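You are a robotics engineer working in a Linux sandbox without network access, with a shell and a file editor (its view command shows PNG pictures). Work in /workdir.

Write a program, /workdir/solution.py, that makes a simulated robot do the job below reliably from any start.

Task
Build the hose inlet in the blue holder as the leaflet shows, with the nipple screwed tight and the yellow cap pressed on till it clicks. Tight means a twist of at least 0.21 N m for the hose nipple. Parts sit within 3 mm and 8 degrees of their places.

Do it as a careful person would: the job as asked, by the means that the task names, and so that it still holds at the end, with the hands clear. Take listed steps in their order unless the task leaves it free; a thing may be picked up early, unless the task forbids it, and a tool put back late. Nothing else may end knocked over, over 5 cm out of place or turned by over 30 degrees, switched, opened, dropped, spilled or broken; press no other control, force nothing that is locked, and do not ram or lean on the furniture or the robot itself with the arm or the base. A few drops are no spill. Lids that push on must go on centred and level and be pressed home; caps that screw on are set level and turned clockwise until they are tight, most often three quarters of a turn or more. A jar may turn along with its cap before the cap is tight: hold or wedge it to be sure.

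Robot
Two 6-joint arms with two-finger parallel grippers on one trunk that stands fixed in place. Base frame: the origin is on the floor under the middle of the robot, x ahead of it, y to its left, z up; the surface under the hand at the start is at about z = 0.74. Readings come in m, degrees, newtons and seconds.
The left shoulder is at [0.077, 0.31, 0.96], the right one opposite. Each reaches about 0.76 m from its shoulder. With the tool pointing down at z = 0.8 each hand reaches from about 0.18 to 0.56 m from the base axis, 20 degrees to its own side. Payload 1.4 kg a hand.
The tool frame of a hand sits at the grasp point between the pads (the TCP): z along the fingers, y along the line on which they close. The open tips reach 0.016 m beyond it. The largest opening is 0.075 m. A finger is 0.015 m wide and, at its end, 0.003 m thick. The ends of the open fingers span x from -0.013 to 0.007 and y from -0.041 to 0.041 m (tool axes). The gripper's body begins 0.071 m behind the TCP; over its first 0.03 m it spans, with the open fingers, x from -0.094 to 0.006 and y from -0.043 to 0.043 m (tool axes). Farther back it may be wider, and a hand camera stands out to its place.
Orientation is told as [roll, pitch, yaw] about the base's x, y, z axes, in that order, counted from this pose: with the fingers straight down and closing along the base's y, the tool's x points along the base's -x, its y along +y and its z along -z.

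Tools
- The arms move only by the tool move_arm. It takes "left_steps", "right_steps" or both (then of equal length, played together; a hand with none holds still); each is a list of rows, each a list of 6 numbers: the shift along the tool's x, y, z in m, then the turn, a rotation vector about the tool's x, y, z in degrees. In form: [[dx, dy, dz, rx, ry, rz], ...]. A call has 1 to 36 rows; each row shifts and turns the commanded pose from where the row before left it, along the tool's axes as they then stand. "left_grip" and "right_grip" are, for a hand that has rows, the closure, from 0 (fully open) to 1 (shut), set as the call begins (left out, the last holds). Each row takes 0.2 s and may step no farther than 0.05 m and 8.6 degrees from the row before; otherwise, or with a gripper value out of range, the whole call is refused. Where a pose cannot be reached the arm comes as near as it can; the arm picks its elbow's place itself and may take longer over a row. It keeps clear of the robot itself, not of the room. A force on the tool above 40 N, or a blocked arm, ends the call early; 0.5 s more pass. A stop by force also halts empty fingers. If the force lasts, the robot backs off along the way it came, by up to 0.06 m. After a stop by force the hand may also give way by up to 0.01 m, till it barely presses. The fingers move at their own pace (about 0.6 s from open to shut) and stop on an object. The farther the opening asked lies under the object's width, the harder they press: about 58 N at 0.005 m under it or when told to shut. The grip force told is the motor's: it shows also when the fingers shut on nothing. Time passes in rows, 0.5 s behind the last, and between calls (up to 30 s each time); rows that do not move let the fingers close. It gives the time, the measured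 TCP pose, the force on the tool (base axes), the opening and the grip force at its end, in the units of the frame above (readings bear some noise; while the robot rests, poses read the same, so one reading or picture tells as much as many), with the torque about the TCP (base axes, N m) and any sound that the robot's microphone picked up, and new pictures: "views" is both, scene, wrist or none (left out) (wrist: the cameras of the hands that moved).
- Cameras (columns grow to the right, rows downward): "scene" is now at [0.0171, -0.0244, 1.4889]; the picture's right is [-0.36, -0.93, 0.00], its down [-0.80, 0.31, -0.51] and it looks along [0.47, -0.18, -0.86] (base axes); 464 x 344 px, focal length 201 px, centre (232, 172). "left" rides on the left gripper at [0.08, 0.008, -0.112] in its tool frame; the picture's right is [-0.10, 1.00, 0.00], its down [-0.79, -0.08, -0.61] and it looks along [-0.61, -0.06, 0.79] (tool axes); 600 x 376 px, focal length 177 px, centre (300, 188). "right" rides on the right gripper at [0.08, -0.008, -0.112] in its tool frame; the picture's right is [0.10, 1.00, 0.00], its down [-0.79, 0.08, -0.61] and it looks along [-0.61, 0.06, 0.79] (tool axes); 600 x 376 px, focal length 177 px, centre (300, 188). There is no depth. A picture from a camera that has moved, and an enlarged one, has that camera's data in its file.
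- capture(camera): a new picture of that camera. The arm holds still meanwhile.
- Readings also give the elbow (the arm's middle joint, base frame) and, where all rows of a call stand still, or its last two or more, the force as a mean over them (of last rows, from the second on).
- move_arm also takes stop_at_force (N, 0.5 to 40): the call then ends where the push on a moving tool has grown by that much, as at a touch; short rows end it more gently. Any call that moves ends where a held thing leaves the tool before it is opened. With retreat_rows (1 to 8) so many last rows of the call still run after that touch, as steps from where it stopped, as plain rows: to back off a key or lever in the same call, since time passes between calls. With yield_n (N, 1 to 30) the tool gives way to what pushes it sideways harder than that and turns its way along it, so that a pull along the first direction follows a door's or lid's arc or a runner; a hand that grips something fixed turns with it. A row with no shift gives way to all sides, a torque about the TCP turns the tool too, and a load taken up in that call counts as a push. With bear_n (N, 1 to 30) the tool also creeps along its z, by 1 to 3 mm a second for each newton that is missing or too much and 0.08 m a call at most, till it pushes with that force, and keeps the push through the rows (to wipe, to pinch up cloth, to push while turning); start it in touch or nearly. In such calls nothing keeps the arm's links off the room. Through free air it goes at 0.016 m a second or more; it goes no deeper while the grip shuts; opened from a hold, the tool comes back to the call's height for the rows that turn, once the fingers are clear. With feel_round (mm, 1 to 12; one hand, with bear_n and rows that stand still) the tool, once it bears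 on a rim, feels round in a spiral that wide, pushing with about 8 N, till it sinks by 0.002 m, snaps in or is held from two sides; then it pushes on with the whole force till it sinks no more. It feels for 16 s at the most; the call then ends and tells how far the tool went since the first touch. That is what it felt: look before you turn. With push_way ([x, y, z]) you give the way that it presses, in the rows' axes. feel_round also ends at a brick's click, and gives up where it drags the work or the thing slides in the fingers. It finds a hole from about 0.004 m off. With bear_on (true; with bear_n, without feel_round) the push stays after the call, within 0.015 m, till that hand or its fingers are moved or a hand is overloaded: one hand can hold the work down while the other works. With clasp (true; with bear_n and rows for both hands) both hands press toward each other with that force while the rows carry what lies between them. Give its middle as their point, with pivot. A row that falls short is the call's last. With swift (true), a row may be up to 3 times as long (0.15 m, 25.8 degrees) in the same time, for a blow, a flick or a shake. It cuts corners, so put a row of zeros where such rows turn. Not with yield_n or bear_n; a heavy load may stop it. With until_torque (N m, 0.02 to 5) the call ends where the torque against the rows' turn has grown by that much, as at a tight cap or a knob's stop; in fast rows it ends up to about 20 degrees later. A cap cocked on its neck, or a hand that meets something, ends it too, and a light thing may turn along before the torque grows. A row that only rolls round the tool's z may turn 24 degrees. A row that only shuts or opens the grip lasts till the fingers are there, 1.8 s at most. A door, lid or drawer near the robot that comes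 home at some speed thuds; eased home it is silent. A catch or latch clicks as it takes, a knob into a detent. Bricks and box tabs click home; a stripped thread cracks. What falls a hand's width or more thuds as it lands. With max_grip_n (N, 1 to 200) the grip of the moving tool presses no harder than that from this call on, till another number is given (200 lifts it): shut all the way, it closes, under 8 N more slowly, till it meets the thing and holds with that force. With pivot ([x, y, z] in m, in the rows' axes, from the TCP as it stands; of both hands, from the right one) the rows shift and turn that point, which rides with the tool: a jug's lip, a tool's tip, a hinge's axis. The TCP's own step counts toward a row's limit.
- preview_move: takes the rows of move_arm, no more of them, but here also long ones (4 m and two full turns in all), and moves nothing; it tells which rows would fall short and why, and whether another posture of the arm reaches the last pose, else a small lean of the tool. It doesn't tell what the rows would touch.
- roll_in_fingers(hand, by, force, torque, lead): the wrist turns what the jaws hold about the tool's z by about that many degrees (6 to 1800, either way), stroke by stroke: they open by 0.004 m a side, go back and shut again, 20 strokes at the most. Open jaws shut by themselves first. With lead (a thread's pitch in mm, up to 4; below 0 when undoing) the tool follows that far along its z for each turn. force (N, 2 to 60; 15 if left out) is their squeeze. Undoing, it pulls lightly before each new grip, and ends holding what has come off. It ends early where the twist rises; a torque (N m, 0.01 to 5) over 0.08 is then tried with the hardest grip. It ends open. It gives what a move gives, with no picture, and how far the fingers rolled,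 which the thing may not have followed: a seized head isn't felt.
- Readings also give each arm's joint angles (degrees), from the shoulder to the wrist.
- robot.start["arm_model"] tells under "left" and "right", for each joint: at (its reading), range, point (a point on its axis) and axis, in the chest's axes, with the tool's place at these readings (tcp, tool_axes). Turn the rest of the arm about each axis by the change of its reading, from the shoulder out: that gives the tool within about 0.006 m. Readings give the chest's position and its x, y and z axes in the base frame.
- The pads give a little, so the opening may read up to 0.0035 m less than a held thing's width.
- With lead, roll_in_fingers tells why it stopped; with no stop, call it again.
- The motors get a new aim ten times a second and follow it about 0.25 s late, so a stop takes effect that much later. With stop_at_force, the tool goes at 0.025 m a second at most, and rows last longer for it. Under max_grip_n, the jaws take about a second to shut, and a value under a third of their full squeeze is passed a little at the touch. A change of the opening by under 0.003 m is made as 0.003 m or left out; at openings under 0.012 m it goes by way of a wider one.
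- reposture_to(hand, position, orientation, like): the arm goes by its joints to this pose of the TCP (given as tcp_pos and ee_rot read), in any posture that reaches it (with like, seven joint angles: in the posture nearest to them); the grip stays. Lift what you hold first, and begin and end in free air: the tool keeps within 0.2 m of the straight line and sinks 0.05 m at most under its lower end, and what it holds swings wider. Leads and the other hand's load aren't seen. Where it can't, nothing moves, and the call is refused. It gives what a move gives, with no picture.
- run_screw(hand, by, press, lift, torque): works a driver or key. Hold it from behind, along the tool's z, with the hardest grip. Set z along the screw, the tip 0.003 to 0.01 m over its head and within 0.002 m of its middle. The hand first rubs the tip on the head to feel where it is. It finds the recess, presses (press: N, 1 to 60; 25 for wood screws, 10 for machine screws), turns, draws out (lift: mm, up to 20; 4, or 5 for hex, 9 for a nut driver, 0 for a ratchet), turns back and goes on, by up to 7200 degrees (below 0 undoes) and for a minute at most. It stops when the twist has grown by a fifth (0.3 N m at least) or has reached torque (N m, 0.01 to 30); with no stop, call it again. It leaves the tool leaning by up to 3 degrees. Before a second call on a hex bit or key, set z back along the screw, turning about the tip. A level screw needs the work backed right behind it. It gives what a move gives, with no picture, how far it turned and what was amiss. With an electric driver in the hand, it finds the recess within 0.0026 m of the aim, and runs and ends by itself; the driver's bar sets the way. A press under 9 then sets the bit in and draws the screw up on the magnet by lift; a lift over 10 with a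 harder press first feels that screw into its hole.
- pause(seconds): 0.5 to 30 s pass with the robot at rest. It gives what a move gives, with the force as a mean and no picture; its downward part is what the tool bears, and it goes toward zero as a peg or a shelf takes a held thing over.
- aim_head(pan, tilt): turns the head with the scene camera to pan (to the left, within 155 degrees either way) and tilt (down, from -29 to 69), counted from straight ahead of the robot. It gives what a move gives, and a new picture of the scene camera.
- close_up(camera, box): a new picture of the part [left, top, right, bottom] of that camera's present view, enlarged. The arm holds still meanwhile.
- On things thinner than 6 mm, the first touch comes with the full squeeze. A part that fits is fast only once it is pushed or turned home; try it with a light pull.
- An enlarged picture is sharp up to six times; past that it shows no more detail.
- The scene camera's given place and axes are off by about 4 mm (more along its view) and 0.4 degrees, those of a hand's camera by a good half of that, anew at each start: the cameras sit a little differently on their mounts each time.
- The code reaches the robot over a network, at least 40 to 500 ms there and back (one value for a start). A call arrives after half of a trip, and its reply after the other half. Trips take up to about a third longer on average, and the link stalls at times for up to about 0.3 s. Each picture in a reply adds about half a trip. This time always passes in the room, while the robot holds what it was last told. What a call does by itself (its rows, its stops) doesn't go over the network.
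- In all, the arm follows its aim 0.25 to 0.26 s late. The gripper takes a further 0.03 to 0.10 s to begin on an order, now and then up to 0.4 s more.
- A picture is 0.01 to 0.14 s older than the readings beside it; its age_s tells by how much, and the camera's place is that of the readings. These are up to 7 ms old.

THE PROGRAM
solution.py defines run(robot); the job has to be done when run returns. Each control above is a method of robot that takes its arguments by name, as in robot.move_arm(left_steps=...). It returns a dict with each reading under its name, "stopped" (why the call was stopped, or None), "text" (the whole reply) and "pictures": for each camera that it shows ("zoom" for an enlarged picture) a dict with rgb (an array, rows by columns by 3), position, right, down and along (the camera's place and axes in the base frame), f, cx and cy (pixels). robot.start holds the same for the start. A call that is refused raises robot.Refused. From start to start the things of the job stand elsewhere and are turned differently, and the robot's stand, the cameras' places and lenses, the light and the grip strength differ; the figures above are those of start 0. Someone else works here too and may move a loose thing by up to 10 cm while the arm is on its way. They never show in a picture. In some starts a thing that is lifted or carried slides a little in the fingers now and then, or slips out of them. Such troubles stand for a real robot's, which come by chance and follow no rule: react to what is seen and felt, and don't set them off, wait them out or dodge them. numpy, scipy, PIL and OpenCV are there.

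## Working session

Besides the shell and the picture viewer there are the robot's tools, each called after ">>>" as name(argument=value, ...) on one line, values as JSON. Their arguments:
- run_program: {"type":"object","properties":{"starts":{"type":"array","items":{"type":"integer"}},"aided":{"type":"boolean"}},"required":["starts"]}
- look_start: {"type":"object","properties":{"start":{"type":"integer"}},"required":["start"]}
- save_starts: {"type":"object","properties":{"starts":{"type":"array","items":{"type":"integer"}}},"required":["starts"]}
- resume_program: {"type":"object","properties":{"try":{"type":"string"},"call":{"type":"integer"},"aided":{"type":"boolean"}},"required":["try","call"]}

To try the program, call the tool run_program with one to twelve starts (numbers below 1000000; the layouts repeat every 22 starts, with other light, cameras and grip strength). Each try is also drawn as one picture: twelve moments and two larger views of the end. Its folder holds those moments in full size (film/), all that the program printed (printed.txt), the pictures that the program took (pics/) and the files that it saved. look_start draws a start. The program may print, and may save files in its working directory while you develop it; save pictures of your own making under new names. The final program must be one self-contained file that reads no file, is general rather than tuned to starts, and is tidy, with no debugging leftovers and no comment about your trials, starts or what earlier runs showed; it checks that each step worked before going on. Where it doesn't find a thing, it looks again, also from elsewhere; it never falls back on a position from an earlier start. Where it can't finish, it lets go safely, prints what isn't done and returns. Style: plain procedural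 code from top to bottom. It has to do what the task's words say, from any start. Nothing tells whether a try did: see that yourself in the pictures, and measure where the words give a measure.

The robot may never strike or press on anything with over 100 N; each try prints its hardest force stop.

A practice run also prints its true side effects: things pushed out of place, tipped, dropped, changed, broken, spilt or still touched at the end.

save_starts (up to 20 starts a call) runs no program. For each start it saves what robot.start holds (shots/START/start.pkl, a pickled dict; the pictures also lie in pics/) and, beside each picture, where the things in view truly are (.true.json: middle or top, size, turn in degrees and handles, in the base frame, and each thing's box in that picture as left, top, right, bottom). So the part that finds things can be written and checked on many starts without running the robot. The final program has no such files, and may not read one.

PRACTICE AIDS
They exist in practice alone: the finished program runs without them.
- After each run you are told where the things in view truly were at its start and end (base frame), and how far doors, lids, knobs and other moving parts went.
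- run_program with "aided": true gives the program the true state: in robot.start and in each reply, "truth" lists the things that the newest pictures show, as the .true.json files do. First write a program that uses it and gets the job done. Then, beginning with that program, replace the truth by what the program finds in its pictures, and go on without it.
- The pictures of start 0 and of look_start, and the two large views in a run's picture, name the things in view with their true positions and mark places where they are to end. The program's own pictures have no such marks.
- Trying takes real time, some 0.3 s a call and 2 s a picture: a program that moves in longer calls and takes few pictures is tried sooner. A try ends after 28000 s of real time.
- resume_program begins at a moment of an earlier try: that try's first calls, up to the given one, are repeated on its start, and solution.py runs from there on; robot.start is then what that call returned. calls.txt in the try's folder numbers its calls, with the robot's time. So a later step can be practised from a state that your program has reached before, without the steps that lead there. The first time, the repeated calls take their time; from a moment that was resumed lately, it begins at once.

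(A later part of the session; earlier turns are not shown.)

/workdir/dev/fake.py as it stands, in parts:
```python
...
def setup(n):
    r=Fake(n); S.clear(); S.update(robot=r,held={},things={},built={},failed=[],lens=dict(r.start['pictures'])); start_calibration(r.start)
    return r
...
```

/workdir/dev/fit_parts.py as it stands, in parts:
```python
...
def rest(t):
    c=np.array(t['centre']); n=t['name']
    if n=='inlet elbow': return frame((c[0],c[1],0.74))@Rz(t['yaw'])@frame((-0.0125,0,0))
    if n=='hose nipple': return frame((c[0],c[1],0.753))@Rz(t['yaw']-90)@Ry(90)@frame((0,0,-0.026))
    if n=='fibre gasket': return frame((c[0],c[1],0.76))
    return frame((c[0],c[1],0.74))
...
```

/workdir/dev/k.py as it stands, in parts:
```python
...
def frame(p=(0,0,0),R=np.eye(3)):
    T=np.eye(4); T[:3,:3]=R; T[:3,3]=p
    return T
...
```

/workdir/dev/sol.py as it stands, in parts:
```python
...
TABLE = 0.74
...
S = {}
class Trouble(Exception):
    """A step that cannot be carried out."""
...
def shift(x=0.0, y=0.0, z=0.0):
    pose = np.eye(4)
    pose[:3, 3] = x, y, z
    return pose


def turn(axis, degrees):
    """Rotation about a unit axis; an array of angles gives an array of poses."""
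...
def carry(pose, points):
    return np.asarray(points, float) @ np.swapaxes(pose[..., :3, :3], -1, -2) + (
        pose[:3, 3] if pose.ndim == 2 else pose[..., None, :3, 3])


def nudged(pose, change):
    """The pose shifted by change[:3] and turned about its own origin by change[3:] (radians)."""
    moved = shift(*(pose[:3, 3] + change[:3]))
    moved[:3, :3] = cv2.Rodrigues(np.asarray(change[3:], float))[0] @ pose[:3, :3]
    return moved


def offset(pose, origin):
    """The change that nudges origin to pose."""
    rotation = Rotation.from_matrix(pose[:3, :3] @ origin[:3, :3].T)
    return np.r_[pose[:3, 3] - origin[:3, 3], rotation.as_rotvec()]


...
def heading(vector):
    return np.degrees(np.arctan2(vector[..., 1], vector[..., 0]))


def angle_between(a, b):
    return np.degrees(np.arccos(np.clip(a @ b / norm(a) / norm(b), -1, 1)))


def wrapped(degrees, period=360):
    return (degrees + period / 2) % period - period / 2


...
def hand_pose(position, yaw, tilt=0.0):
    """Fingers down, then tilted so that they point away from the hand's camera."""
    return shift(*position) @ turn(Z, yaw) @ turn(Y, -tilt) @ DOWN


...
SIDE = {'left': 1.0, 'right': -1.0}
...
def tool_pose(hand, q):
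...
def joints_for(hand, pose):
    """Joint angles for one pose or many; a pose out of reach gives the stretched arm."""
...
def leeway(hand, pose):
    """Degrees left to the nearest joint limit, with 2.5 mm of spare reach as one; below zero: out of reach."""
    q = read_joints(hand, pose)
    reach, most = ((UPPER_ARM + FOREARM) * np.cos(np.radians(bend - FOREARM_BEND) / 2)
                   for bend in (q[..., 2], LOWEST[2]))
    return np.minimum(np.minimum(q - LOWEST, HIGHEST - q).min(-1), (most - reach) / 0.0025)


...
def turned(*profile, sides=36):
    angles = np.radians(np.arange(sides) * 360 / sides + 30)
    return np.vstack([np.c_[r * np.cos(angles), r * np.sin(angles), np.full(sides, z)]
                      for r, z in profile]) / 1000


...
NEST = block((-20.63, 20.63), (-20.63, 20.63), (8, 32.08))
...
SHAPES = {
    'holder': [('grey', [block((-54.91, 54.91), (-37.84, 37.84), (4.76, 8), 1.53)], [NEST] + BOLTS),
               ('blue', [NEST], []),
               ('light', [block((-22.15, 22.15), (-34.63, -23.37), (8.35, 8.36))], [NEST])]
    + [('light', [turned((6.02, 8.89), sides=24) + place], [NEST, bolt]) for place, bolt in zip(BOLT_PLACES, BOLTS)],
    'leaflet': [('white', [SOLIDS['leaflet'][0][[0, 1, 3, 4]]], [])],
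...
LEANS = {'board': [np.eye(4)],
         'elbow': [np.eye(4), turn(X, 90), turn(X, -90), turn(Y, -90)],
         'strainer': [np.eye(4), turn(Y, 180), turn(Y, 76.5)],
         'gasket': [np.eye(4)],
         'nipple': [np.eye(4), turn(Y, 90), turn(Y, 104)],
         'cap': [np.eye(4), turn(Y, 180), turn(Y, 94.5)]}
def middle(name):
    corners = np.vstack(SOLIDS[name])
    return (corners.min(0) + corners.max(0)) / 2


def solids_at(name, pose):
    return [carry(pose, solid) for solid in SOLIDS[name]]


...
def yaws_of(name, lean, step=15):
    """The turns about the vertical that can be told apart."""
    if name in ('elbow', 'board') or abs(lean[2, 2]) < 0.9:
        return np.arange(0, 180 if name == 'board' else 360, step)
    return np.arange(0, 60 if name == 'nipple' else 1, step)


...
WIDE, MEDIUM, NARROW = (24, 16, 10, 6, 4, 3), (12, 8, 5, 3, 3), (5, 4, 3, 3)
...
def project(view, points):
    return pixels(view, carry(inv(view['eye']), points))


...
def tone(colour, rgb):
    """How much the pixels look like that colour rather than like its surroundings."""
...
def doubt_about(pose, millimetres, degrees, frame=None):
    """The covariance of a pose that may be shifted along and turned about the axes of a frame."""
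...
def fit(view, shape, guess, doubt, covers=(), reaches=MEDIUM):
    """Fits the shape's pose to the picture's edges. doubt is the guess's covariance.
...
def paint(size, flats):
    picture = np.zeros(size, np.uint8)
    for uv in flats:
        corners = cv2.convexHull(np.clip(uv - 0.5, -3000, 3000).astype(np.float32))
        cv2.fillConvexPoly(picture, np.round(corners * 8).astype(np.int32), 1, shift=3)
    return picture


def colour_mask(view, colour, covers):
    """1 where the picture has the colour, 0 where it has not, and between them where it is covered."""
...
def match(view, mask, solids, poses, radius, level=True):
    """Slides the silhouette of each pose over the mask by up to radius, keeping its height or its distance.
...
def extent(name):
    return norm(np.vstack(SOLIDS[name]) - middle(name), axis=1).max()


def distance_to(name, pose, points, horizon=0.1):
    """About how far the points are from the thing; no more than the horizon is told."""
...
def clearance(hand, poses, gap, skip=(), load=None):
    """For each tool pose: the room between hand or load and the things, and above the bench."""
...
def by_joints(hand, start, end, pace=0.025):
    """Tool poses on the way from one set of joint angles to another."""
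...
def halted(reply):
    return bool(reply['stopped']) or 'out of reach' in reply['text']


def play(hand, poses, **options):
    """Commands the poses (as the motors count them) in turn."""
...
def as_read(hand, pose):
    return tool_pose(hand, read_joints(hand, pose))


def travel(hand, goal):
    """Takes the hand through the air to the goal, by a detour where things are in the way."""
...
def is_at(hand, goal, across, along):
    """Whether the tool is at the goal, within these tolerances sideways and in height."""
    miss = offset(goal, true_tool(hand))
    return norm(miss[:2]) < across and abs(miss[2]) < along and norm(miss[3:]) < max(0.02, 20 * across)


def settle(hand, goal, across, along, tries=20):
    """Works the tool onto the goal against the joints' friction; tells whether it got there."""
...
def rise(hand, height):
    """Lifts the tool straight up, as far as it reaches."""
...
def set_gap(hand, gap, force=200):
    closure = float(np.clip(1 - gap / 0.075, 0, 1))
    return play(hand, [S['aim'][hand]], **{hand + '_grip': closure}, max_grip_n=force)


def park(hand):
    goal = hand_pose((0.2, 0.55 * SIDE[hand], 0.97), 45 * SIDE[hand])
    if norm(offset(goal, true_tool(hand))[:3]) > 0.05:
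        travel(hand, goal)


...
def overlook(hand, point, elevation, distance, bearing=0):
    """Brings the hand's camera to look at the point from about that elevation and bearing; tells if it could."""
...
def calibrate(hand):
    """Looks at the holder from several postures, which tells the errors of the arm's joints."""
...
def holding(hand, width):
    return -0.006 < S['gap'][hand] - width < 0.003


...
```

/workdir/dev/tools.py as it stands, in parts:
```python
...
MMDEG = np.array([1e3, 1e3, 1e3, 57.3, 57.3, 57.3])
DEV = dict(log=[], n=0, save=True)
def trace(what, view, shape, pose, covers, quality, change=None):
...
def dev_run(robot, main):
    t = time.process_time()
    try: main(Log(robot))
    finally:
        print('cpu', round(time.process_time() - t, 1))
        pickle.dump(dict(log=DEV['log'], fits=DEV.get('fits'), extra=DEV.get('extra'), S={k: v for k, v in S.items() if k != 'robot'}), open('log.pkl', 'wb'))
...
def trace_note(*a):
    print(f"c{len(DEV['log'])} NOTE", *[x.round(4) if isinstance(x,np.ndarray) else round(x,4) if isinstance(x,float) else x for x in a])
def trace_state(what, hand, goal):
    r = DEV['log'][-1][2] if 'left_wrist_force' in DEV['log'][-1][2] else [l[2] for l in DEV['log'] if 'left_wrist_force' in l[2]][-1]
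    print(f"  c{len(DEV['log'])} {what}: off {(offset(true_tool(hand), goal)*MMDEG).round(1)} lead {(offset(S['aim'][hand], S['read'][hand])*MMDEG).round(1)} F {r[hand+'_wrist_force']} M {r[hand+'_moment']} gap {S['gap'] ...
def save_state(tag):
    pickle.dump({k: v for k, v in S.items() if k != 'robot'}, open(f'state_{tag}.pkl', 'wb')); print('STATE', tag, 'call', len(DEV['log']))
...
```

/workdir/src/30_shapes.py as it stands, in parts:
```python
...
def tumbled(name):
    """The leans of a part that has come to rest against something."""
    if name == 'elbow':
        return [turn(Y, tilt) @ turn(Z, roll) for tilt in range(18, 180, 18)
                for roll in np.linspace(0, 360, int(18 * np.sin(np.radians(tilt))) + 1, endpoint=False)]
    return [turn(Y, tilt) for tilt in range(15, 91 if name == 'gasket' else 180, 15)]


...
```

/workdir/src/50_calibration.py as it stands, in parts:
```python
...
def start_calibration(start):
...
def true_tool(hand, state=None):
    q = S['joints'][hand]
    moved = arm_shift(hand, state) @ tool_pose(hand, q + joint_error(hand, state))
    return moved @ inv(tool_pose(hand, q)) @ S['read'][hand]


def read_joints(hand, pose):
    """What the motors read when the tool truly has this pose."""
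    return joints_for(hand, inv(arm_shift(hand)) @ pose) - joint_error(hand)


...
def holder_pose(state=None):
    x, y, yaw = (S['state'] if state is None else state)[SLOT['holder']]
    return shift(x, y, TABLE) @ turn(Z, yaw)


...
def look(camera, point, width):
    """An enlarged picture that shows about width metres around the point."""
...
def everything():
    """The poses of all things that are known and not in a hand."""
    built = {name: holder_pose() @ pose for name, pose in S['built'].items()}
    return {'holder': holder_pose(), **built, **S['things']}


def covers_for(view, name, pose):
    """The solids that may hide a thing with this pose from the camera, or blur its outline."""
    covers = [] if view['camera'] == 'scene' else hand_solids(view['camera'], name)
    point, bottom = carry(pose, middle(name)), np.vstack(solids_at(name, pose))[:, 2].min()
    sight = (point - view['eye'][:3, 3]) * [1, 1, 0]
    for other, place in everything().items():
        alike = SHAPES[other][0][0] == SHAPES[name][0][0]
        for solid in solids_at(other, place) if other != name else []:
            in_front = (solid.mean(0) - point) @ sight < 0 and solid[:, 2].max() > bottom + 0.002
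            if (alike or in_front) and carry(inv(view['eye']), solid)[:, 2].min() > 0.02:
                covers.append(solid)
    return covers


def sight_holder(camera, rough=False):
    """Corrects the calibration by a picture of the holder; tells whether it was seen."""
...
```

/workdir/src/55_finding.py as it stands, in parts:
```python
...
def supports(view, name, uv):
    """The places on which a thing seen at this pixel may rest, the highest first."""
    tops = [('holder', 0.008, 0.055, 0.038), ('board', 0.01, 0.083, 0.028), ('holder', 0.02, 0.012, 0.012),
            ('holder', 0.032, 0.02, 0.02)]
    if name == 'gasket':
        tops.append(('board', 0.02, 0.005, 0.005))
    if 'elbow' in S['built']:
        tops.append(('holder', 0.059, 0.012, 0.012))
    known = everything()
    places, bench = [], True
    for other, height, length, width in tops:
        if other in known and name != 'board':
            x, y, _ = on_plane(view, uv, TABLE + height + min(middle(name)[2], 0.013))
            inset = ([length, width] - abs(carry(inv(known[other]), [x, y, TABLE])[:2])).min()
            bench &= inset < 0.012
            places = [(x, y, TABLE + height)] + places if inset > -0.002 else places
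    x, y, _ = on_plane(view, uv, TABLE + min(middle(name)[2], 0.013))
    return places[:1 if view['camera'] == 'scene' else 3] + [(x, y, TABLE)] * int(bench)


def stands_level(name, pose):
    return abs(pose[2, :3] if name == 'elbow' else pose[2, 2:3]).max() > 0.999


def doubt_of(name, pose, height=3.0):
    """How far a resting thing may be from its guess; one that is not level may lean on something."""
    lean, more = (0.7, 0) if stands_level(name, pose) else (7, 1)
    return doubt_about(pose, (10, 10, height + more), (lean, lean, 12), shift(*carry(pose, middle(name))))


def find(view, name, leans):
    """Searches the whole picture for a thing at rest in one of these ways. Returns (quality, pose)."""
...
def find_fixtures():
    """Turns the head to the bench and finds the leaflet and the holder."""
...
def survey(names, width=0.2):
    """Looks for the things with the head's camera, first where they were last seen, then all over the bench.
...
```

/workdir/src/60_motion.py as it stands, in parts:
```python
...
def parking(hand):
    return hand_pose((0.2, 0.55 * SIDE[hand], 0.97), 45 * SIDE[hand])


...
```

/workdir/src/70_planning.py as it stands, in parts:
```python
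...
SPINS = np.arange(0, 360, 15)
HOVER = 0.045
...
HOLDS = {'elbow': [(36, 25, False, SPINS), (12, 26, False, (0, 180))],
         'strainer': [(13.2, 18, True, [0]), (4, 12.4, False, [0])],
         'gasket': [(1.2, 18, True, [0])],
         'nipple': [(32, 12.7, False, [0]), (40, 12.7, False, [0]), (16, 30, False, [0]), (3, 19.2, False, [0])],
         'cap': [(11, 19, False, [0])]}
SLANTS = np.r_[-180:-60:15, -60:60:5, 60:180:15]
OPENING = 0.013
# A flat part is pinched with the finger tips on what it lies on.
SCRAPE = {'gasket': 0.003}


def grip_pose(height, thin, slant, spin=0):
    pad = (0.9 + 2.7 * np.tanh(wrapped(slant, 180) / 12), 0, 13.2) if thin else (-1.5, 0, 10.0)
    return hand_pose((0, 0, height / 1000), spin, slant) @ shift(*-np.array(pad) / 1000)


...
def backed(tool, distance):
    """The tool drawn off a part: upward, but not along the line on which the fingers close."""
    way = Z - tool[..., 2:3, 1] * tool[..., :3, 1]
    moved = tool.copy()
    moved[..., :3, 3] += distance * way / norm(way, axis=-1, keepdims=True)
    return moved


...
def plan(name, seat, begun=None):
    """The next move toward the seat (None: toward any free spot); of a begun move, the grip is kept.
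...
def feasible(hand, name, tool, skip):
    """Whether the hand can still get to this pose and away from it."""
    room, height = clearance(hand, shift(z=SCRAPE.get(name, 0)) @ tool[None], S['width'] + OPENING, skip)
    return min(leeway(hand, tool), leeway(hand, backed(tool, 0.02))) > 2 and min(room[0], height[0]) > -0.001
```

```bash
cd /workdir && python - <<'E'
def sub(p,a,b,n=1):
    s=open(p).read(); assert a in s,(p,a); open(p,'w').write(s.replace(a,b,n))
sub('src/55_finding.py',"""        tops.append(('holder', 0.059, 0.012, 0.012))
""","""        tops.append(('holder', 0.1 if 'nipple' in S['built'] else 0.059, 0.012, 0.012))
""")
sub('src/50_calibration.py','def covers_for(view, name, pose):','def covers_for(view, name, pose, skip=()):')
sub('src/50_calibration.py',"if other != name else []:\n            in_front","if other != name and other not in skip else []:\n            in_front")
E
cat > src/75_handling.py <<'E'
# ---------------------------------------------------------------- taking and setting down

GRIP_FORCE = {'elbow': 30, 'strainer': 10, 'gasket': 8, 'nipple': 40, 'cap': 12}


def about(point, rotation):
    return shift(*point) @ rotation @ shift(*-np.asarray(point))


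def tips(gap):
    """The corners of the finger tips in the tool's frame."""
    return np.array([(x, side * gap / 2, z) for side in (-1, 1)
                     for x, z in ((0.006, 0.016), (-0.004, 0.016), (-0.01, 0.012))])


def best_fit(view, shape, guesses, radius, doubt, covers, level=True):
    """Fits the shape's outline from the guesses; with a radius, from where they best suit its colours.

    Returns (quality, pose).
    """
    starts = guesses[:1] if radius else guesses
    for colour, solids, _ in shape[:2] if radius else []:
        starts = starts + [pose for _, pose in match(view, colour_mask(view, colour, covers), solids,
                                                     guesses, radius, level)[:4]]
    fits = [fit(view, shape, start, doubt(start), covers, reaches)[1::-1]
            for start in starts for reaches in (NARROW, MEDIUM, WIDE[1:])]
    return max(fits, key=lambda result: result[0])


def levelled(name, pose):
    """The pose without the slight lean that a fit leaves in a standing part."""
    if abs(pose[2, 2]) < 0.999:
        return pose
    lean = np.cross(pose[:3, 2], Z) * np.sign(pose[2, 2])
    return about(carry(pose, middle(name)), nudged(np.eye(4), np.r_[0, 0, 0, lean])) @ pose


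def forget(name):
    S['last'][name] = carry(S['things'].pop(name), middle(name))


def locate(hand, name, radius=0.0):
    """Measures a resting part's pose with the hand's camera; if it is not about where it was, it is forgotten."""
    guess = S['things'][name]
    point = carry(guess, middle(name))
    view = look(hand, point, 2.4 * extent(name) + 2 * radius + 0.01)
    covers = covers_for(view, name, guess)
    guesses = [guess]
    if radius and (name == 'elbow' or not stands_level(name, guess)):
        across = np.cross(guess[:3, 2], Z)
        pitches = (0, -12, 12, -24, 24) if name != 'elbow' and norm(across) > 0.5 else (0,)
        guesses = [about(point, turn(Z, yaw) @ turn(across / max(norm(across), 0.5), pitch)) @ guess @ turn(Z, roll)
                   for yaw in (0, -12, 12) for pitch in pitches for roll in (0, 20, 40)[:3 if name == 'nipple' else 1]]
    quality, pose = best_fit(view, SHAPES[name], guesses, radius, lambda start: doubt_of(name, start, 1.0), covers)
    trace(name, view, SHAPES[name], pose, covers, quality, offset(pose, guess))
    if quality > 0.62:
        S['things'][name] = levelled(name, pose)
    else:
        forget(name)
    return quality > 0.62


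def find_closely(hand, name, point, width):
    """Searches a picture from the hand for the part, however it rests. Returns (quality, pose)."""
    view = look(hand, point, width)
    best = find(view, name, LEANS[name])
    if best[0] < 0.85:
        other = find(view, name, tumbled(name))
        best = other if other[0] > best[0] + 0.04 else best
    trace('sought ' + name, view, SHAPES[name], np.eye(4) if best[1] is None else best[1], (), best[0])
    return best


def search(name):
    """Looks for a loose part with the head's camera, then with the hands' from several sides."""
    park()
    survey(['board'], 0.55)
    guess = survey([other for other in ORDER if other not in S['built']])[name][1]
    S['things'].pop(name, None)
    likely = [] if guess is None else [carry(guess, middle(name))]
    likely += [np.r_[S['last'][name][:2], TABLE + 0.01]] if name in S['last'] else []
    likely += [carry(pose, 0.02 * Z) for other, pose in everything().items() if other in ('holder', 'board')]
    grid = [np.array([x, y, TABLE]) for y in (0.1, -0.1, 0.3, -0.3, 0.5, -0.5) for x in (0.33, 0.5, 0.65)]
    tours = [(point, bearing) for bearing in (0, 75, -75) for point in likely] + [(point, 0) for point in grid]
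    for point, bearing in tours:
        hand = overlook(point, 65, 0.2, bearing)
        if hand:
            quality, pose = find_closely(hand, name, point, 0.2)
            if quality > 0.5:
                quality, pose = find_closely(hand, name, carry(pose, middle(name)), 2.4 * extent(name) + 0.03)
            if quality > 0.72:
                S['things'][name] = levelled(name, pose)
                return
    raise Trouble('the ' + name + ' was not found')


def sight_held(hand):
    """Measures how the part sits in the fingers; tells whether it was seen."""
    name, held = S['held'][hand]
    tool = true_tool(hand)
    guess, pads = tool @ held, tool @ shift(0, 0, 0.011)
    view = look(hand, carry(guess, middle(name)), 2.4 * extent(name) + 0.02)
    covers = covers_for(view, name, guess)

    def doubt(start, scale):
        slide = doubt_about(start, (2 * scale, 0.3, scale), (0.5, 5 * scale, 1), pads)
        return slide + doubt_about(start, 0, (0, 0, 3 + 3 * scale), start)

    quality, pose = best_fit(view, SHAPES[name], [guess], 0, lambda start: doubt(start, 0.3), covers)
    if quality < 0.85:
        spins = (0, -15, 15, -30, 30) if name in ('elbow', 'nipple') else (0,)
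        guesses = [pads @ turn(Y, swing) @ inv(pads) @ guess @ turn(Z, spin)
                   for swing in (0, -10, 10, -20, 20, -32, 32, -45, 45) for spin in spins]
        moved = best_fit(view, SHAPES[name], guesses, 0.01, lambda start: doubt(start, 1.5), covers, level=False)
        quality, pose = moved if moved[0] > quality + 0.1 else (quality, pose)
    trace('held ' + name, view, SHAPES[name], pose, covers, quality, offset(inv(pads) @ pose, inv(pads) @ guess))
    if quality > 0.5:
        S['held'][hand] = name, inv(tool) @ pose
    return quality > 0.5


def nearest(name, pose, grip, tool):
    """The tool pose for this grip on the part that is most like the given one."""
    spin = 0
    if name != 'elbow':
        wanted = inv(pose) @ tool @ inv(grip)
        spin = np.degrees(np.arctan2(wanted[1, 0] - wanted[0, 1], wanted[0, 0] + wanted[1, 1]))
    return pose @ turn(Z, spin) @ grip


def pick(name, move):
    """Takes the part as planned and lifts it; returns False if it lies otherwise than the plan assumed."""
    hand, grip, planned = move['hand'], move['grip'], move['tool']
    S['width'], S['trying'] = move['width'], (hand, planned)
    park(but=hand)
    if norm(offset(backed(planned, HOVER), true_tool(hand))) > 0.01:
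        travel(hand, backed(planned, HOVER))
    set_gap(hand, S['width'] + OPENING)
    if not locate(hand, name, 0.02):
        return False
    tool = nearest(name, S['things'][name], grip, planned)
    change = offset(tool, planned)
    if norm(change[:3]) > 0.009 or norm(change[3:]) > np.radians(10) or not feasible(hand, name, tool, [name]):
        return False
    settle(hand, backed(tool, 0.016), 0.002, 0.002)
    if not locate(hand, name):
        raise Trouble('the ' + name + ' is not where it was')
    tool = nearest(name, S['things'][name], grip, tool)
    corners = carry(tool, tips(S['width']))
    room = min([corners[:, 2].min() - TABLE] + [distance_to(other, pose, corners).min()
                                                for other, pose in everything().items() if other != name])
    if not settle(hand, shift(z=max(-room, 0)) @ tool, 0.0007, 0.0007) and not is_at(hand, tool, 0.003, 0.003):
        raise Trouble('the hand does not get to the ' + name)
    if room < 0 and name in SCRAPE:
        play(hand, straight(S['aim'][hand], shift(z=-SCRAPE[name]) @ S['aim'][hand], 0.002))
    trace_state('at grip', hand, tool)
    set_gap(hand, 0, GRIP_FORCE[name])
    trace_state('gripped', hand, tool)
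    held = inv(true_tool(hand)) @ S['things'][name]
    held[1, 3] -= carry(held, [0, 0, HOLDS[name][move['rank']][0] / 1000])[1]
    forget(name)
    if not holding(hand):
        raise Trouble('the fingers missed the ' + name)
    S['held'][hand] = name, held
    rise(hand, HOVER)
    if not sight_held(hand):
        raise Trouble('the ' + name + ' sits badly in the fingers')
    return True


def let_go(hand, lift=HOVER - 0.01):
    """Opens the fingers and draws the hand off."""
    if hand in S['held']:
        name, pose = S['held'].pop(hand)
        S['last'][name] = carry(true_tool(hand) @ pose, middle(name))
    set_gap(hand, max(S['gap'][hand], S['width']) + OPENING)
    settle(hand, backed(true_tool(hand), 0.015), 0.003, 0.003, 2)
    rise(hand, lift)


def tool_for(move, target):
    """The tool pose that puts the held part at the target, with its turn about its own axis as planned."""
    name, held = S['held'][move['hand']]
    return nearest(name, target, inv(held), move['target'] @ move['grip'])


def set_down(name, move):
    """Lowers the part onto the bench and leaves it there."""
    hand = move['hand']
    held = S['held'][hand][1]
    tool = tool_for(move, move['target'])
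    lowest = carry(tool, np.vstack(solids_at(name, held) + [tips(S['width'])]))[:, 2].min()
    tool = shift(z=TABLE - lowest) @ tool
    settle(hand, shift(z=0.005) @ tool, 0.002, 0.002)
    settle(hand, shift(z=-0.002) @ tool, 0.002, 0.001, 3)
    trace_state('down', hand, tool)
    let_go(hand)
    S['things'][name] = tool @ held
    locate(hand, name, 0.02)


def convey(name, move, seat):
    """Carries the held part to above its station, or to another if it has slid too far. Returns the move."""
    hand = move['hand']
    S['trying'] = hand, move['target'] @ move['grip']
    for attempt in range(3):
        tool = tool_for(move, move['target'])
        if not feasible(hand, name, tool if move['seated'] else shift(z=0.004) @ tool,
                        list(S['built']) * move['seated']):
            move = plan(name, seat, move)
        elif attempt:
            break
        travel(hand, shift(z=0.032) @ tool_for(move, move['target']))
        sight_held(hand)
    return move


E
cat > src/80_assembly.py <<'E'
# ---------------------------------------------------------------- the inlet in its holder

ORDER = ['elbow', 'strainer', 'gasket', 'nipple', 'cap']
POCKET_FLOOR, SOCKET_HEIGHT, NIPPLE_LENGTH = 0.02, 0.042, 0.052
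# How far below its entry the foot of each part is when the fingers let go, and when it has come to rest.
CARRIED_DEPTH = {'elbow': 0.012, 'strainer': 0.008, 'gasket': -0.004, 'nipple': 0.004, 'cap': 0.015}
RESTING_DEPTH = {'elbow': 0.012, 'strainer': 0.0252, 'gasket': 0.0115, 'nipple': 0.0037, 'cap': 0.0162}


def floor():
    """The middle of the pocket's floor: the foot of the upright inlet."""
    return holder_pose() @ shift(z=POCKET_FLOOR)


def built(name):
    return holder_pose() @ S['built'][name]


def entry(name):
    """The middle of the opening that the part goes into, or of the barb's end that it goes over."""
    if name == 'elbow':
        return holder_pose() @ shift(z=NEST[:, 2].max())
    if name == 'cap':
        return shift(*carry(built('nipple'), NIPPLE_LENGTH * Z))
    return shift(*carry(built('elbow'), SOCKET_HEIGHT * Z))


def depth_of(name):
    below, top = ('nipple', NIPPLE_LENGTH) if name == 'cap' else ('elbow', SOCKET_HEIGHT)
    return top - (inv(S['built'][below]) @ S['built'][name])[2, 3]


def sight_inlet(hand, without=None):
    """Measures how the elbow, with what is on it, sits in the pocket, where it has play and can be left leaning."""
    seat, last = floor(), built('elbow')
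    names = [name for name in ('elbow', 'nipple', 'cap') if name in S['built'] and name != without]
    solids = [solid for name in names for solid in solids_at(name, inv(last) @ built(name))]
    height = np.vstack(solids)[:, 2].max()
    view = look(hand, carry(seat, height / 2 * Z), height + 0.04)
    shape, covers = [('yellow', solids, [])], covers_for(view, 'elbow', seat, names)
    upright = shift(*last[:2, 3], seat[2, 3]) @ turn(Z, heading(last[:3, 0]))
    quality, pose = best_fit(view, shape, [upright, seat], 0,
                             lambda start: doubt_about(start, (0.8, 0.8, 0.1), (0.15, 0.15, 2)), covers)
    leaning = [last] + [seat @ shift(z=0.001) @ turn(axis, 4) for axis in (X, Y, -X, -Y)]
    other = best_fit(view, shape, leaning, 0, lambda start: doubt_about(start, (0.6, 0.6, 0.4), 2.5), covers)
    quality, pose = other if other[0] > quality + 0.12 else (quality, pose)
    trace('inlet', view, shape, pose, covers, quality, offset(inv(seat) @ pose, np.eye(4)))
    if quality > 0.55:
        S['built'] = {name: inv(holder_pose()) @ pose @ inv(last) @ built(name) for name in S['built']}
    return quality > 0.55


def leans():
    error = offset(built('elbow'), floor())
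    return norm(error[3:5]) > np.radians(1.6) or error[2] > 0.0012 or norm(error[:2]) > 0.002


def sight_fitted(hand, name):
    """Measures the depth and turn of the nipple or the cap; tells whether it stands straight on the inlet."""
    last = built(name)
    view = look(hand, carry(last, middle(name)), 2 * extent(name) + 0.02)
    covers = covers_for(view, name, last)
    guesses = [last @ turn(Z, yaw) for yaw in yaws_of(name, np.eye(4), 10)]
    quality, pose = best_fit(view, SHAPES[name], guesses, 0,
                             lambda start: doubt_about(start, (0.6, 0.6, 1.5), (1.5, 1.5, 8)), covers)
    seen = inv(built('elbow')) @ pose
    trace('fitted ' + name, view, SHAPES[name], pose, covers, quality, offset(seen, np.eye(4)))
    straight = quality > 0.65 and angle_between(seen[:3, 2], Z) < 6 and norm(seen[:2, 3]) < 0.0035
    if straight:
        S['built'][name] = S['built']['elbow'] @ shift(z=seen[2, 3]) @ turn(Z, heading(seen[:3, 0]))
    return straight


def sight_socket(hand, name):
    """Tells whether the strainer or the gasket is 'seated' in the socket, lies 'askew' there or is 'absent'."""
    mouth = built('elbow') @ shift(z=SOCKET_HEIGHT)
    view = look(hand, mouth[:3, 3], 0.04)

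    def disc(radius, depth):
        return paint(view['rgb'].shape[:2], [project(view, carry(mouth, turned((radius, -depth))))]) > 0

    depth = 1000 * RESTING_DEPTH['gasket'] - 2.4 * (name == 'gasket')
    window = disc(8.8, 1)
    ring = disc(8, depth) & ~disc(6.4, depth) & window
    outside = disc(11, 0) & ~disc(10.2, depth) & ~disc(10.2, depth + 2.4)
    if name == 'gasket':
        shows = tone('red', view['rgb']) > 0.25
        outside |= disc(3.6, depth) & disc(3.6, depth + 2.4) & window
    else:
        bright = view['rgb'].max(2)
        shows = (tone('yellow', view['rgb']) < 0.3) & (bright > 0.3 * np.percentile(bright[disc(11, 0)], 80))
    trace_socket(name, view, shows, ring, outside)
    if shows[ring].mean() > 0.85 and shows[outside].mean() < 0.05:
        return 'seated'
    return 'askew' if shows[disc(11, 0)].mean() > 0.08 else 'absent'


def inlet_grip(height, pad, gap, spins, sweep=0):
    """Chooses how to reach the upright inlet with the pad at this height on its axis.

    Returns the hand, the tool's pose in the floor's frame and how far, up to sweep, it can then turn clockwise.
    """
    turns = np.arange(0, sweep + 1, 10)
    best = -np.inf, None
    for hand in SIDE:
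        for slant in range(0, 50, 5):
            grips = turn(Z, spins[:, None] - turns) @ hand_pose(height * Z, 0, slant) @ shift(*-np.array(pad))
            tools = floor() @ grips
            spare = leeway(hand, tools)
            usable = spare > 3
            usable[:, 0] &= leeway(hand, shift(z=0.035) @ tools[:, 0]) > 2
            if usable.any():
                usable[usable] = clearance(hand, tools[usable], gap, list(S['built']))[0] > 0.006
            usable = np.cumprod(usable, 1) > 0
            reach = 10 * usable.sum(1) - 10
            score = (reach - 2 * abs(slant - 8) + np.where(usable, spare, 15).min(1).clip(0, 15)
                     - 30 * norm(tools[:, 0, :3, 3] - true_tool(hand)[:3, 3], axis=1) - 1000 * (reach < 0))
            index = score.argmax()
            best = max(best, (score[index], hand, grips[index, 0], reach[index]), key=lambda result: result[0])
    if best[3] < min(sweep, 30):
        raise Trouble('no hand can get round the inlet')
    trace_note('inlet_grip', best[1], 'tilt', angle_between(best[2][:3, 2], -Z), 'sweep', best[3])
    return best[1:]


def approach(hand, grip, gap):
    """Takes the opened hand to above a grip on the inlet, and measures anew where that is."""
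    park(but=hand)
    travel(hand, shift(z=0.035) @ floor() @ grip)
    set_gap(hand, gap)
    if not sight_holder(hand):
        raise Trouble('the holder is not to be seen')
    sight_inlet(hand)


def as_it_leans(grip):
    elbow = built('elbow')
    return elbow @ turn(Z, -heading(S['built']['elbow'][:3, 0])) @ grip


def relax(hand):
    """Takes back what the command lies beyond the tool, so that nothing springs when the fingers open."""
    play(hand, straight(S['aim'][hand], S['read'][hand], 0.004))


def straighten():
    """Takes hold of the leaning inlet by its topmost part and sets it upright."""
    name = [name for name in ('elbow', 'nipple', 'cap') if name in S['built']][-1]
    height, width = HOLDS[name][0][:2]
    S['width'] = width / 1000
    height = (inv(S['built']['elbow']) @ S['built'][name])[2, 3] + height / 1000
    hand, grip, _ = inlet_grip(height, PAD, S['width'] + OPENING, SPINS)
    approach(hand, grip, S['width'] + OPENING)
    settle(hand, shift(z=0.02) @ as_it_leans(grip), 0.002, 0.002)
    settle(hand, as_it_leans(grip), 0.001, 0.001)
    set_gap(hand, 0, GRIP_FORCE[name])
    settle(hand, floor() @ grip, 0.0005, 0.001, 8)
    let_go(hand)
    S['built'] = {other: shift(z=POCKET_FLOOR) @ inv(S['built']['elbow']) @ pose for other, pose in S['built'].items()}


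def jog(name):
    """Presses lightly with the shut finger tips on a part that lies askew in the socket."""
    S['width'] = 0
    hand, grip, _ = inlet_grip(SOCKET_HEIGHT, TIP, 0, SPINS)
    approach(hand, grip, 0)
    settle(hand, shift(z=0.008) @ as_it_leans(grip), 0.0007, 0.002)
    for depth in (-0.003, 0.001, 0.004):
        settle(hand, shift(z=-depth) @ as_it_leans(grip), 0.001, 0.001, 2)
    rise(hand, HOVER)


def in_place(name):
    """Looks whether the part is in its seat, and puts right a leaning inlet or a part that lies askew."""
    hidden = name in ('strainer', 'gasket')
    if name not in S['built']:
        base = floor() if name == 'elbow' else built('elbow')
        height = entry(name)[2, 3] - RESTING_DEPTH[name] - base[2, 3]
        S['built'][name] = inv(holder_pose()) @ base @ shift(z=height)
    doubts = 0
    for bearing in (0, 45, -45, 0, 45, -45, 0, 45):
        hand = overlook(entry(name)[:3, 3], 72 if hidden else 45, 0.17, bearing)
        if not (hand and sight_holder(hand)):
            continue
        found = sight_inlet(hand, without=None if name == 'elbow' else name)
        state = 'absent'
        if found and hidden:
            state = sight_socket(hand, name)
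        elif found and (name == 'elbow' or sight_fitted(hand, name)):
            state = 'seated' if name == 'elbow' or depth_of(name) > 0.6 * RESTING_DEPTH[name] else 'absent'
        trace_note(name, state, 'leans', leans())
        if state == 'seated' and not leans():
            return True
        if state == 'seated':
            straighten()
        elif state == 'askew':
            jog(name)
        elif doubts:
            break
        doubts += state == 'absent'
    del S['built'][name]
    return False


# ---------------------------------------------------------------- putting the parts in

def line_up(name, move, height, across, along):
    """Holds the part at that height over its entry, looking and correcting in turn.

    Returns the tool's pose that has the part's foot at the entry.
    """
    hand = move['hand']
    for _ in range(6):
        if not (sight_holder(hand) and sight_held(hand)):
            raise Trouble('the ' + name + ' cannot be seen against the holder')
        if S['built']:
            sight_inlet(hand)
        tool = tool_for(move, entry(name))
        goal = shift(z=height) @ tool
        if min(leeway(hand, goal), leeway(hand, tool)) < 0.5:
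            raise Trouble('the ' + name + ' cannot be held over its place')
        trace_state(f'line_up {height:.4f}', hand, goal)
        if is_at(hand, goal, across, along):
            return tool
        settle(hand, goal, 0.7 * across, 0.8 * along)
    if not is_at(hand, goal, 2 * across, 2 * along):
        raise Trouble('the ' + name + ' cannot be lined up')
    return tool


def put_in(name, move):
    """Lowers the held part into its place and lets go. Thin parts fall the last bit: the fingers do not fit in."""
    hand = move['hand']
    line_up(name, move, 0.018, 0.004, 0.006)
    if name in ('strainer', 'gasket'):
        for clear, across in ((0.0035, 0.0012), (0.003, 0.00045)):
            below = -carry(inv(S['held'][hand][1]), tips(S['width']))[:, 2].min()
            line_up(name, move, max(below + clear + 0.005 * (across > 0.001), 0.003 if across > 0.001 else -1),
                    across, 0.0014)
        return let_go(hand)
    for _ in range(3):
        tool = line_up(name, move, 0.004, 0.0007, 0.002)
        for depth in np.arange(CARRIED_DEPTH[name] + 0.002, 0, -0.004)[::-1]:
            settle(hand, shift(z=-depth) @ tool, 0.001, 0.0012, 3)
            reached = tool[2, 3] - true_tool(hand)[2, 3]
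            trace_state(f'depth {depth:.3f}', hand, tool)
            if reached < depth - 0.0035:
                break
        if reached > 0.7 * CARRIED_DEPTH[name]:
            return let_go(hand)
        settle(hand, shift(z=0.006) @ tool, 0.002, 0.002, 4)
    raise Trouble('the ' + name + ' does not go in')


def recover(trouble):
    """After a setback: sets down what is still held, and frees the hand that was at work."""
    print('Trying again:', trouble)
    if S['trying'] and not isinstance(trouble, Slip):
        S['failed'].append(S['trying'])
    S['trying'] = None
    for hand in SIDE:
        if norm(offset(parking(hand), true_tool(hand))[:3]) > 0.05:
            try:
                relax(hand)
                if hand in S['held']:
                    name = S['held'][hand][0]
                    rise(hand, 0.03)
                    set_down(name, convey(name, plan(name, None, S['move']), None))
                    continue
            except Trouble as further:
                print('Letting go:', further)
            let_go(hand)


def shift_once(name, seat):
    """Moves a loose part one station on: into its seat, or to a free spot on the way there."""
    if name not in S['things']:
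        search(name)
    S['move'] = plan(name, seat)
    if pick(name, S['move']):
        move = convey(name, S['move'], seat)
        (put_in if move['seated'] else set_down)(name, move)


def make_room():
    """Moves parts away that stand so close to the nest that the inlet would hide or block them."""
    for name in ORDER[1:]:
        for _ in range(6):
            try:
                if name not in S['things']:
                    search(name)
                if norm((carry(S['things'][name], middle(name)) - floor()[:3, 3])[:2]) > 0.034 + extent(name):
                    break
                shift_once(name, None)
            except Trouble as trouble:
                recover(trouble)


def install(name):
    """Brings the part to its seat and checks that it is there, trying again after each setback."""
    S['failed'] = []
    for _ in range(20):
        try:
            near = name in S['last'] and norm((S['last'][name] - floor()[:3, 3])[:2]) < 0.04
            if near and name not in S['things'] and in_place(name):
                return
            shift_once(name, entry(name) @ shift(z=-CARRIED_DEPTH[name]))
        except Trouble as trouble:
            S['built'].pop(name, None)
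            recover(trouble)
    raise Trouble('the ' + name + ' could not be put in')


E
cat > src/85_fastening.py <<'E'
# ---------------------------------------------------------------- screwing and pressing

TIGHT = 0.38
THREAD_DEPTH = 0.0075
# The joints' stiffness in N m per degree, and what the links bend on top of the joints' give.
STIFFNESS, BENDING = np.radians([80, 80, 80, 40, 10, 10]), 0.12


def swing(hand, grip, start, end, lead=np.zeros(6), step=6):
    """Turns the tool about the inlet's axis, clockwise as the angle grows. Returns the twist that it meets."""
    angles = np.linspace(start, end, int(abs(end - start) / step) + 2)
    poses = [nudged(as_read(hand, floor() @ turn(Z, -angle) @ grip), lead) for angle in angles]
    reply = play(hand, straight(S['aim'][hand], poses[0]) + poses[1:])
    if halted(reply):
        raise Trouble('the hand was stopped while turning')
    return reply[hand + '_moment'][2]


def stroke(hand, grip, angles, press, step, limit=np.inf):
    """Turns what the fingers hold through the angles, keeping to its axis, unless the twist reaches the limit.

    Returns the twists that were read.
    """
    lead, twists = np.r_[0, 0, -press, 0, 0, 0], []
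    for start, end in zip(angles, angles[1:]):
        twists.append(swing(hand, grip, start, end, lead, step))
        goal = floor() @ turn(Z, -end) @ grip
        lead[:2] = np.clip(lead[:2] + 0.5 * offset(goal, true_tool(hand))[:2], -0.006, 0.006)
        trace_twist(hand, goal)
        if np.mean(twists[-2:]) > limit and len(twists) > 1 or abs(S['gap'][hand] - S['width']) > 0.003:
            break
    relax(hand)
    return twists


def nipple_yaw():
    return heading(S['built']['nipple'][:3, 0])


def run_down():
    """Screws the nipple in by its barb, which slips in the fingers before the thread could strip.

    Returns the twist that the hand reads while the nipple runs freely.
    """
    S['width'], first_depth = 0.0127, depth_of('nipple')
    hand, first, reach = inlet_grip(SOCKET_HEIGHT - first_depth + 0.038, PAD, 0.026, np.arange(0, 360, 10), 150)
    # The hexagon repeats every 60 degrees, so only other strokes show whether it has followed.
    sweep = max(angle for angle in (30, 40, 80, 90, 100, 140, 150) if angle <= reach)
    approach(hand, first, 0.026)
    settle(hand, as_it_leans(first), 0.002, 0.002)
    expected, twists = None, []
    for _ in range(2200 // sweep):
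        if not (sight_holder(hand) and sight_fitted(hand, 'nipple')):
            raise Trouble('the nipple does not stand straight in the socket')
        trace_note('depth', depth_of('nipple'), 'behind', None if expected is None else wrapped(nipple_yaw() - expected, 60))
        if expected is not None and abs(wrapped(nipple_yaw() - expected, 60)) > 12 and depth_of('nipple') > THREAD_DEPTH:
            let_go(hand, 0.02)
            return np.median(twists)
        grip = shift(z=first_depth - depth_of('nipple')) @ first
        settle(hand, floor() @ grip, 0.001, 0.0015, 6)
        set_gap(hand, 0, 35)
        twists += stroke(hand, grip, np.linspace(0, sweep, sweep // 35 + 2), 0.003, 6)
        expected = nipple_yaw() - sweep
        set_gap(hand, 0.026)
        swing(hand, grip, sweep, 0)
    raise Trouble('the nipple does not run down its thread')


def tighten(drag):
    """Takes the nipple by its hexagon and turns it until the twist has grown by TIGHT over the drag."""
    S['width'] = 0.026
    for _ in range(8):
        yaw = nipple_yaw()
        hand, grip, sweep = inlet_grip(SOCKET_HEIGHT - depth_of('nipple') + 0.02, PAD, 0.042,
                                       yaw + np.arange(30, 360, 60), 60)
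        approach(hand, grip, 0.042)
        settle(hand, shift(z=0.012) @ as_it_leans(grip), 0.002, 0.002)
        if not (sight_holder(hand) and sight_fitted(hand, 'nipple')):
            raise Trouble('the hexagon is not to be seen')
        grip = turn(Z, wrapped(nipple_yaw() - yaw, 60)) @ grip
        settle(hand, floor() @ grip, 0.0007, 0.001, 10)
        set_gap(hand, 0)
        trace_state('hex', hand, floor() @ grip)
        twists = [0, 0]
        if abs(S['gap'][hand] - 0.0254) < 0.0015:
            twists = stroke(hand, grip, np.arange(0, sweep - 5, 2), 0.001, 1, drag + TIGHT)
        set_gap(hand, 0.042)
        sight_fitted(hand, 'nipple')
        rise(hand, 0.05)
        if np.mean(twists[-2:]) > drag + TIGHT:
            print('The nipple is tightened to about %.2f N m.' % (np.mean(twists[-2:]) - drag))
            return
    raise Trouble('the nipple does not get tight')


def screw():
    tighten(run_down())


def pressing(hand, tool, force):
    """The command under which the soft joints push the finger tips straight down with this force."""
    q = read_joints(hand, tool)
    levers = (carry(tool_pose(hand, q + 0.001 * np.eye(6)), [TIP])[:, 0, 2]
              - carry(tool_pose(hand, q), TIP)[2]) / np.radians(0.001)
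    return tool_pose(hand, q - force * levers / STIFFNESS)


def press():
    """Presses the cap down with the shut finger tips, harder and harder until it clicks."""
    S['width'] = 0
    height = SOCKET_HEIGHT - depth_of('nipple') + NIPPLE_LENGTH - depth_of('cap') + 0.021
    hand, grip, _ = inlet_grip(height, TIP, 0, SPINS)
    approach(hand, grip, 0)
    settle(hand, shift(z=0.012) @ as_it_leans(grip), 0.002, 0.002)
    sight_holder(hand)
    settle(hand, shift(z=0.004) @ floor() @ grip, 0.001, 0.002)
    tool = floor() @ grip
    lead = offset(S['aim'][hand], S['read'][hand]) * [1, 1, 0, 0, 0, 0]
    for force in [0, 2, *range(4, 43, 3)]:
        command = pressing(hand, tool, force)
        reply = play(hand, straight(S['aim'][hand], nudged(command, lead), 0.004))
        astray = offset(true_tool(hand), tool) - BENDING * offset(command, pressing(hand, tool, 0))
        trace_press(hand, force, astray)
        if 'heard' in reply['text'] or halted(reply) or norm(astray[:2]) > 0.006 or astray[2] < -0.015:
            break
        lead[:2] -= 0.4 * astray[:2]
    if not halted(reply):
        play(hand, straight(S['aim'][hand], as_read(hand, tool), 0.006))
    rise(hand, 0.03)
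    if not any(sound in reply['text'] for sound in ('snap', 'click')):
        raise Trouble('the cap has not clicked')


def fasten(name, action):
    """Puts the part in and makes it fast, trying again after each setback."""
    for _ in range(4):
        install(name)
        try:
            action()
            if in_place(name):
                return
        except Trouble as trouble:
            recover(trouble)
    raise Trouble('the ' + name + ' could not be made fast')


E
cat > src/90_main.py <<'E'
# ---------------------------------------------------------------- the job

def prepare(robot):
    S.update(robot=robot, held={}, things={}, built={}, last={}, failed=[], trying=None, width=0,
             lens=dict(robot.start['pictures']))
    start_calibration(robot.start)
    for hand in SIDE:
        play(hand, by_joints(hand, joints_for(hand, S['aim'][hand]), joints_for(hand, parking(hand)), 0.04))
    find_fixtures()
    survey(['board'], 0.55)
    survey(ORDER)
    for hand in SIDE:
        calibrate(hand)


def run(robot):
    steps = [('elbow into the holder', lambda: install('elbow')),
             ('strainer into the elbow', lambda: install('strainer')),
             ('gasket onto the strainer', lambda: install('gasket')),
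             ('nipple screwed tight', lambda: fasten('nipple', screw)),
             ('cap pressed on', lambda: fasten('cap', press))]
    try:
        prepare(robot)
        make_room()
        while steps:
            steps[0][1]()
            print('Done:', steps.pop(0)[0])
            trace_save(steps)
    except Trouble as trouble:
        print('Given up:', trouble)
        print('Not done:', ', '.join(words for words, _ in steps))
    try:
        park()
    except Trouble as trouble:
        print('The hands are not parked:', trouble)
E
python - <<'E'
def sub(p,a,b,n=1):
    s=open(p).read(); assert a in s,(p,a); open(p,'w').write(s.replace(a,b,n))
p='/workdir/src/70_planning.py'
sub(p,"OPENING = 0.013\n","OPENING = 0.013\n# The middle of the pads, and the edge of the finger tips that presses, in the tool's frame.\nPAD, TIP = (-0.0015, 0, 0.01), (0.004, 0, 0.016)\n")
sub(p,"""    pad = (0.9 + 2.7 * np.tanh(wrapped(slant, 180) / 12), 0, 13.2) if thin else (-1.5, 0, 10.0)
    return hand_pose((0, 0, height / 1000), spin, slant) @ shift(*-np.array(pad) / 1000)""","""    pad = (0.0009 + 0.0027 * np.tanh(wrapped(slant, 180) / 12), 0, 0.0132) if thin else PAD
    return hand_pose((0, 0, height / 1000), spin, slant) @ shift(*-np.array(pad))""")
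open('/workdir/dev/tools.py','a').write('''def trace_socket(name, view, shows, ring, outside):
    DEV['n'] += 1
    print(f"  [{DEV['n']}] c{len(DEV['log'])} socket {name} ring {shows[ring].mean():.2f} outside {shows[outside].mean():.3f}")
    img = view['rgb'].copy(); k = np.ones((3, 3), np.uint8)
    for m, c in ((ring, (255, 0, 255)), (outside, (0, 255, 255)), (shows, (255, 255, 255))):
        m = m.astype(np.uint8); img[(m - cv2.erode(m, k)) > 0] = c
    cv2.putText(img, f"{DEV['n']} {name} {shows[ring].mean():.2f} {shows[outside].mean():.3f}", (4, 16), 0, 0.55, (255, 255, 0), 1)
    cv2.imwrite(f"fit_{DEV['n']:03d}.jpg", img[..., ::-1], [cv2.IMWRITE_JPEG_QUALITY, 92])
    DEV.setdefault('extra', []).append((name, dict(view), built('elbow') @ shift(z=SOCKET_HEIGHT), DEV['n']))
def trace_twist(hand, goal):
    o = offset(true_tool(hand), goal) * MMDEG
    print(f"    tw M {S['reply'][hand+'_moment'][2]:.2f} off {o[:3].round(1)} lag {o[5]:.1f} gap {S['gap'][hand]}")
def trace_press(hand, force, astray):
    print(f"    pr {force} F {S['reply'][hand+'_wrist_force']} astray {(astray*MMDEG).round(1)}")
def trace_save(steps):
    save_state(str(len(steps)))
''')
open('/workdir/dev/wrap.py','w').write('''_run = run
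def run(robot):
    dev_run(robot, _run)
    sys.stdout.flush()
''')
E
cat > dev/mk.sh <<'E'
cd /workdir; cat src/*.py dev/tools.py > dev/sol.py; cat src/*.py dev/tools.py ${1:-dev/wrap.py} > solution.py; python -m pyflakes solution.py 2>/dev/null | head
E
sh dev/mk.sh; python -c "import solution"; cat > /tmp/t.py <<'E'
import sys; sys.path.insert(0,'dev')
from fake import *
import sol
sol.trace_note=lambda *a: print('  ',*[round(x) if isinstance(x,float) else x for x in a[1:]],end=';')
L=pickle.load(open('dev/layouts.pkl','rb'))
for n in range(20):
    setup(n); S['things']={k:v for k,v in L[n]['things'].items() if k in('leaflet','board','cap')}; S['state']=L[n]['state']; print(n,end='')
    S['built']={'elbow':shift(z=0.02),'nipple':shift(z=0.056)}
    inlet_grip(0.076,PAD,0.026,np.arange(0,360,10),150); inlet_grip(0.053,PAD,0.042,np.arange(10,360,60),60); inlet_grip(0.09,TIP,0,SPINS); inlet_grip(0.042,TIP,0,SPINS); print()
E
time python /tmp/t.py
```

```text
0   right tilt 15 sweep 150;   right tilt 10 sweep 60;   right tilt 15 sweep 0;   right tilt 5 sweep 0;
1   left tilt 10 sweep 150;   left tilt 10 sweep 60;   left tilt 10 sweep 0;   left tilt 10 sweep 0;
2   left tilt 10 sweep 150;   left tilt 10 sweep 60;   left tilt 10 sweep 0;   left tilt 10 sweep 0;
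3   right tilt 35 sweep 140;   right tilt 20 sweep 60;   right tilt 25 sweep 0;   right tilt 20 sweep 0;
4   left tilt 10 sweep 150;   left tilt 10 sweep 60;   left tilt 10 sweep 0;   left tilt 10 sweep 0;
5   left tilt 30 sweep 130;   right tilt 20 sweep 60;   right tilt 25 sweep 0;   right tilt 20 sweep 0;
6   right tilt 10 sweep 150;   right tilt 10 sweep 60;   right tilt 10 sweep 0;   right tilt 10 sweep 0;
7   right tilt 20 sweep 150;   right tilt 15 sweep 60;   right tilt 15 sweep 0;   right tilt 5 sweep 0;
8   right tilt 15 sweep 150;   right tilt 10 sweep 60;   right tilt 15 sweep 0;   right tilt 5 sweep 0;
9   right tilt 15 sweep 150;   right tilt 10 sweep 60;   right tilt 15 sweep 0;   right tilt 5 sweep 0;
10   right tilt 10 sweep 150;   right tilt 10 sweep 60;   right tilt 10 sweep 0;   right tilt 10 sweep 0;
11   right tilt 10 sweep 150;   right tilt 10 sweep 60;   right tilt 10 sweep 0;   right tilt 10 sweep 0;
12   right tilt 10 sweep 150;   right tilt 10 sweep 60;   right tilt 10 sweep 0;   right tilt 10 sweep 0;
13   right tilt 10 sweep 150;   right tilt 10 sweep 60;   right tilt 10 sweep 0;   right tilt 10 sweep 0;
14   left tilt 10 sweep 150;   left tilt 10 sweep 60;   left tilt 10 sweep 0;   left tilt 10 sweep 0;
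15   left tilt 10 sweep 150;   left tilt 10 sweep 60;   left tilt 10 sweep 0;   left tilt 10 sweep 0;
16   right tilt 10 sweep 150;   right tilt 10 sweep 60;   right tilt 10 sweep 0;   right tilt 10 sweep 0;
17   right tilt 10 sweep 150;   right tilt 10 sweep 60;   right tilt 10 sweep 0;   right tilt 10 sweep 0;
18   right tilt 25 sweep 140;   right tilt 15 sweep 60;   right tilt 20 sweep 0;   right tilt 15 sweep 0;
19   right tilt 10 sweep 150;   right tilt 10 sweep 60;   right tilt 10 sweep 0;   right tilt 10 sweep 0;
real	0m16.810s
user	0m30.765s
sys	0m0.320s
```

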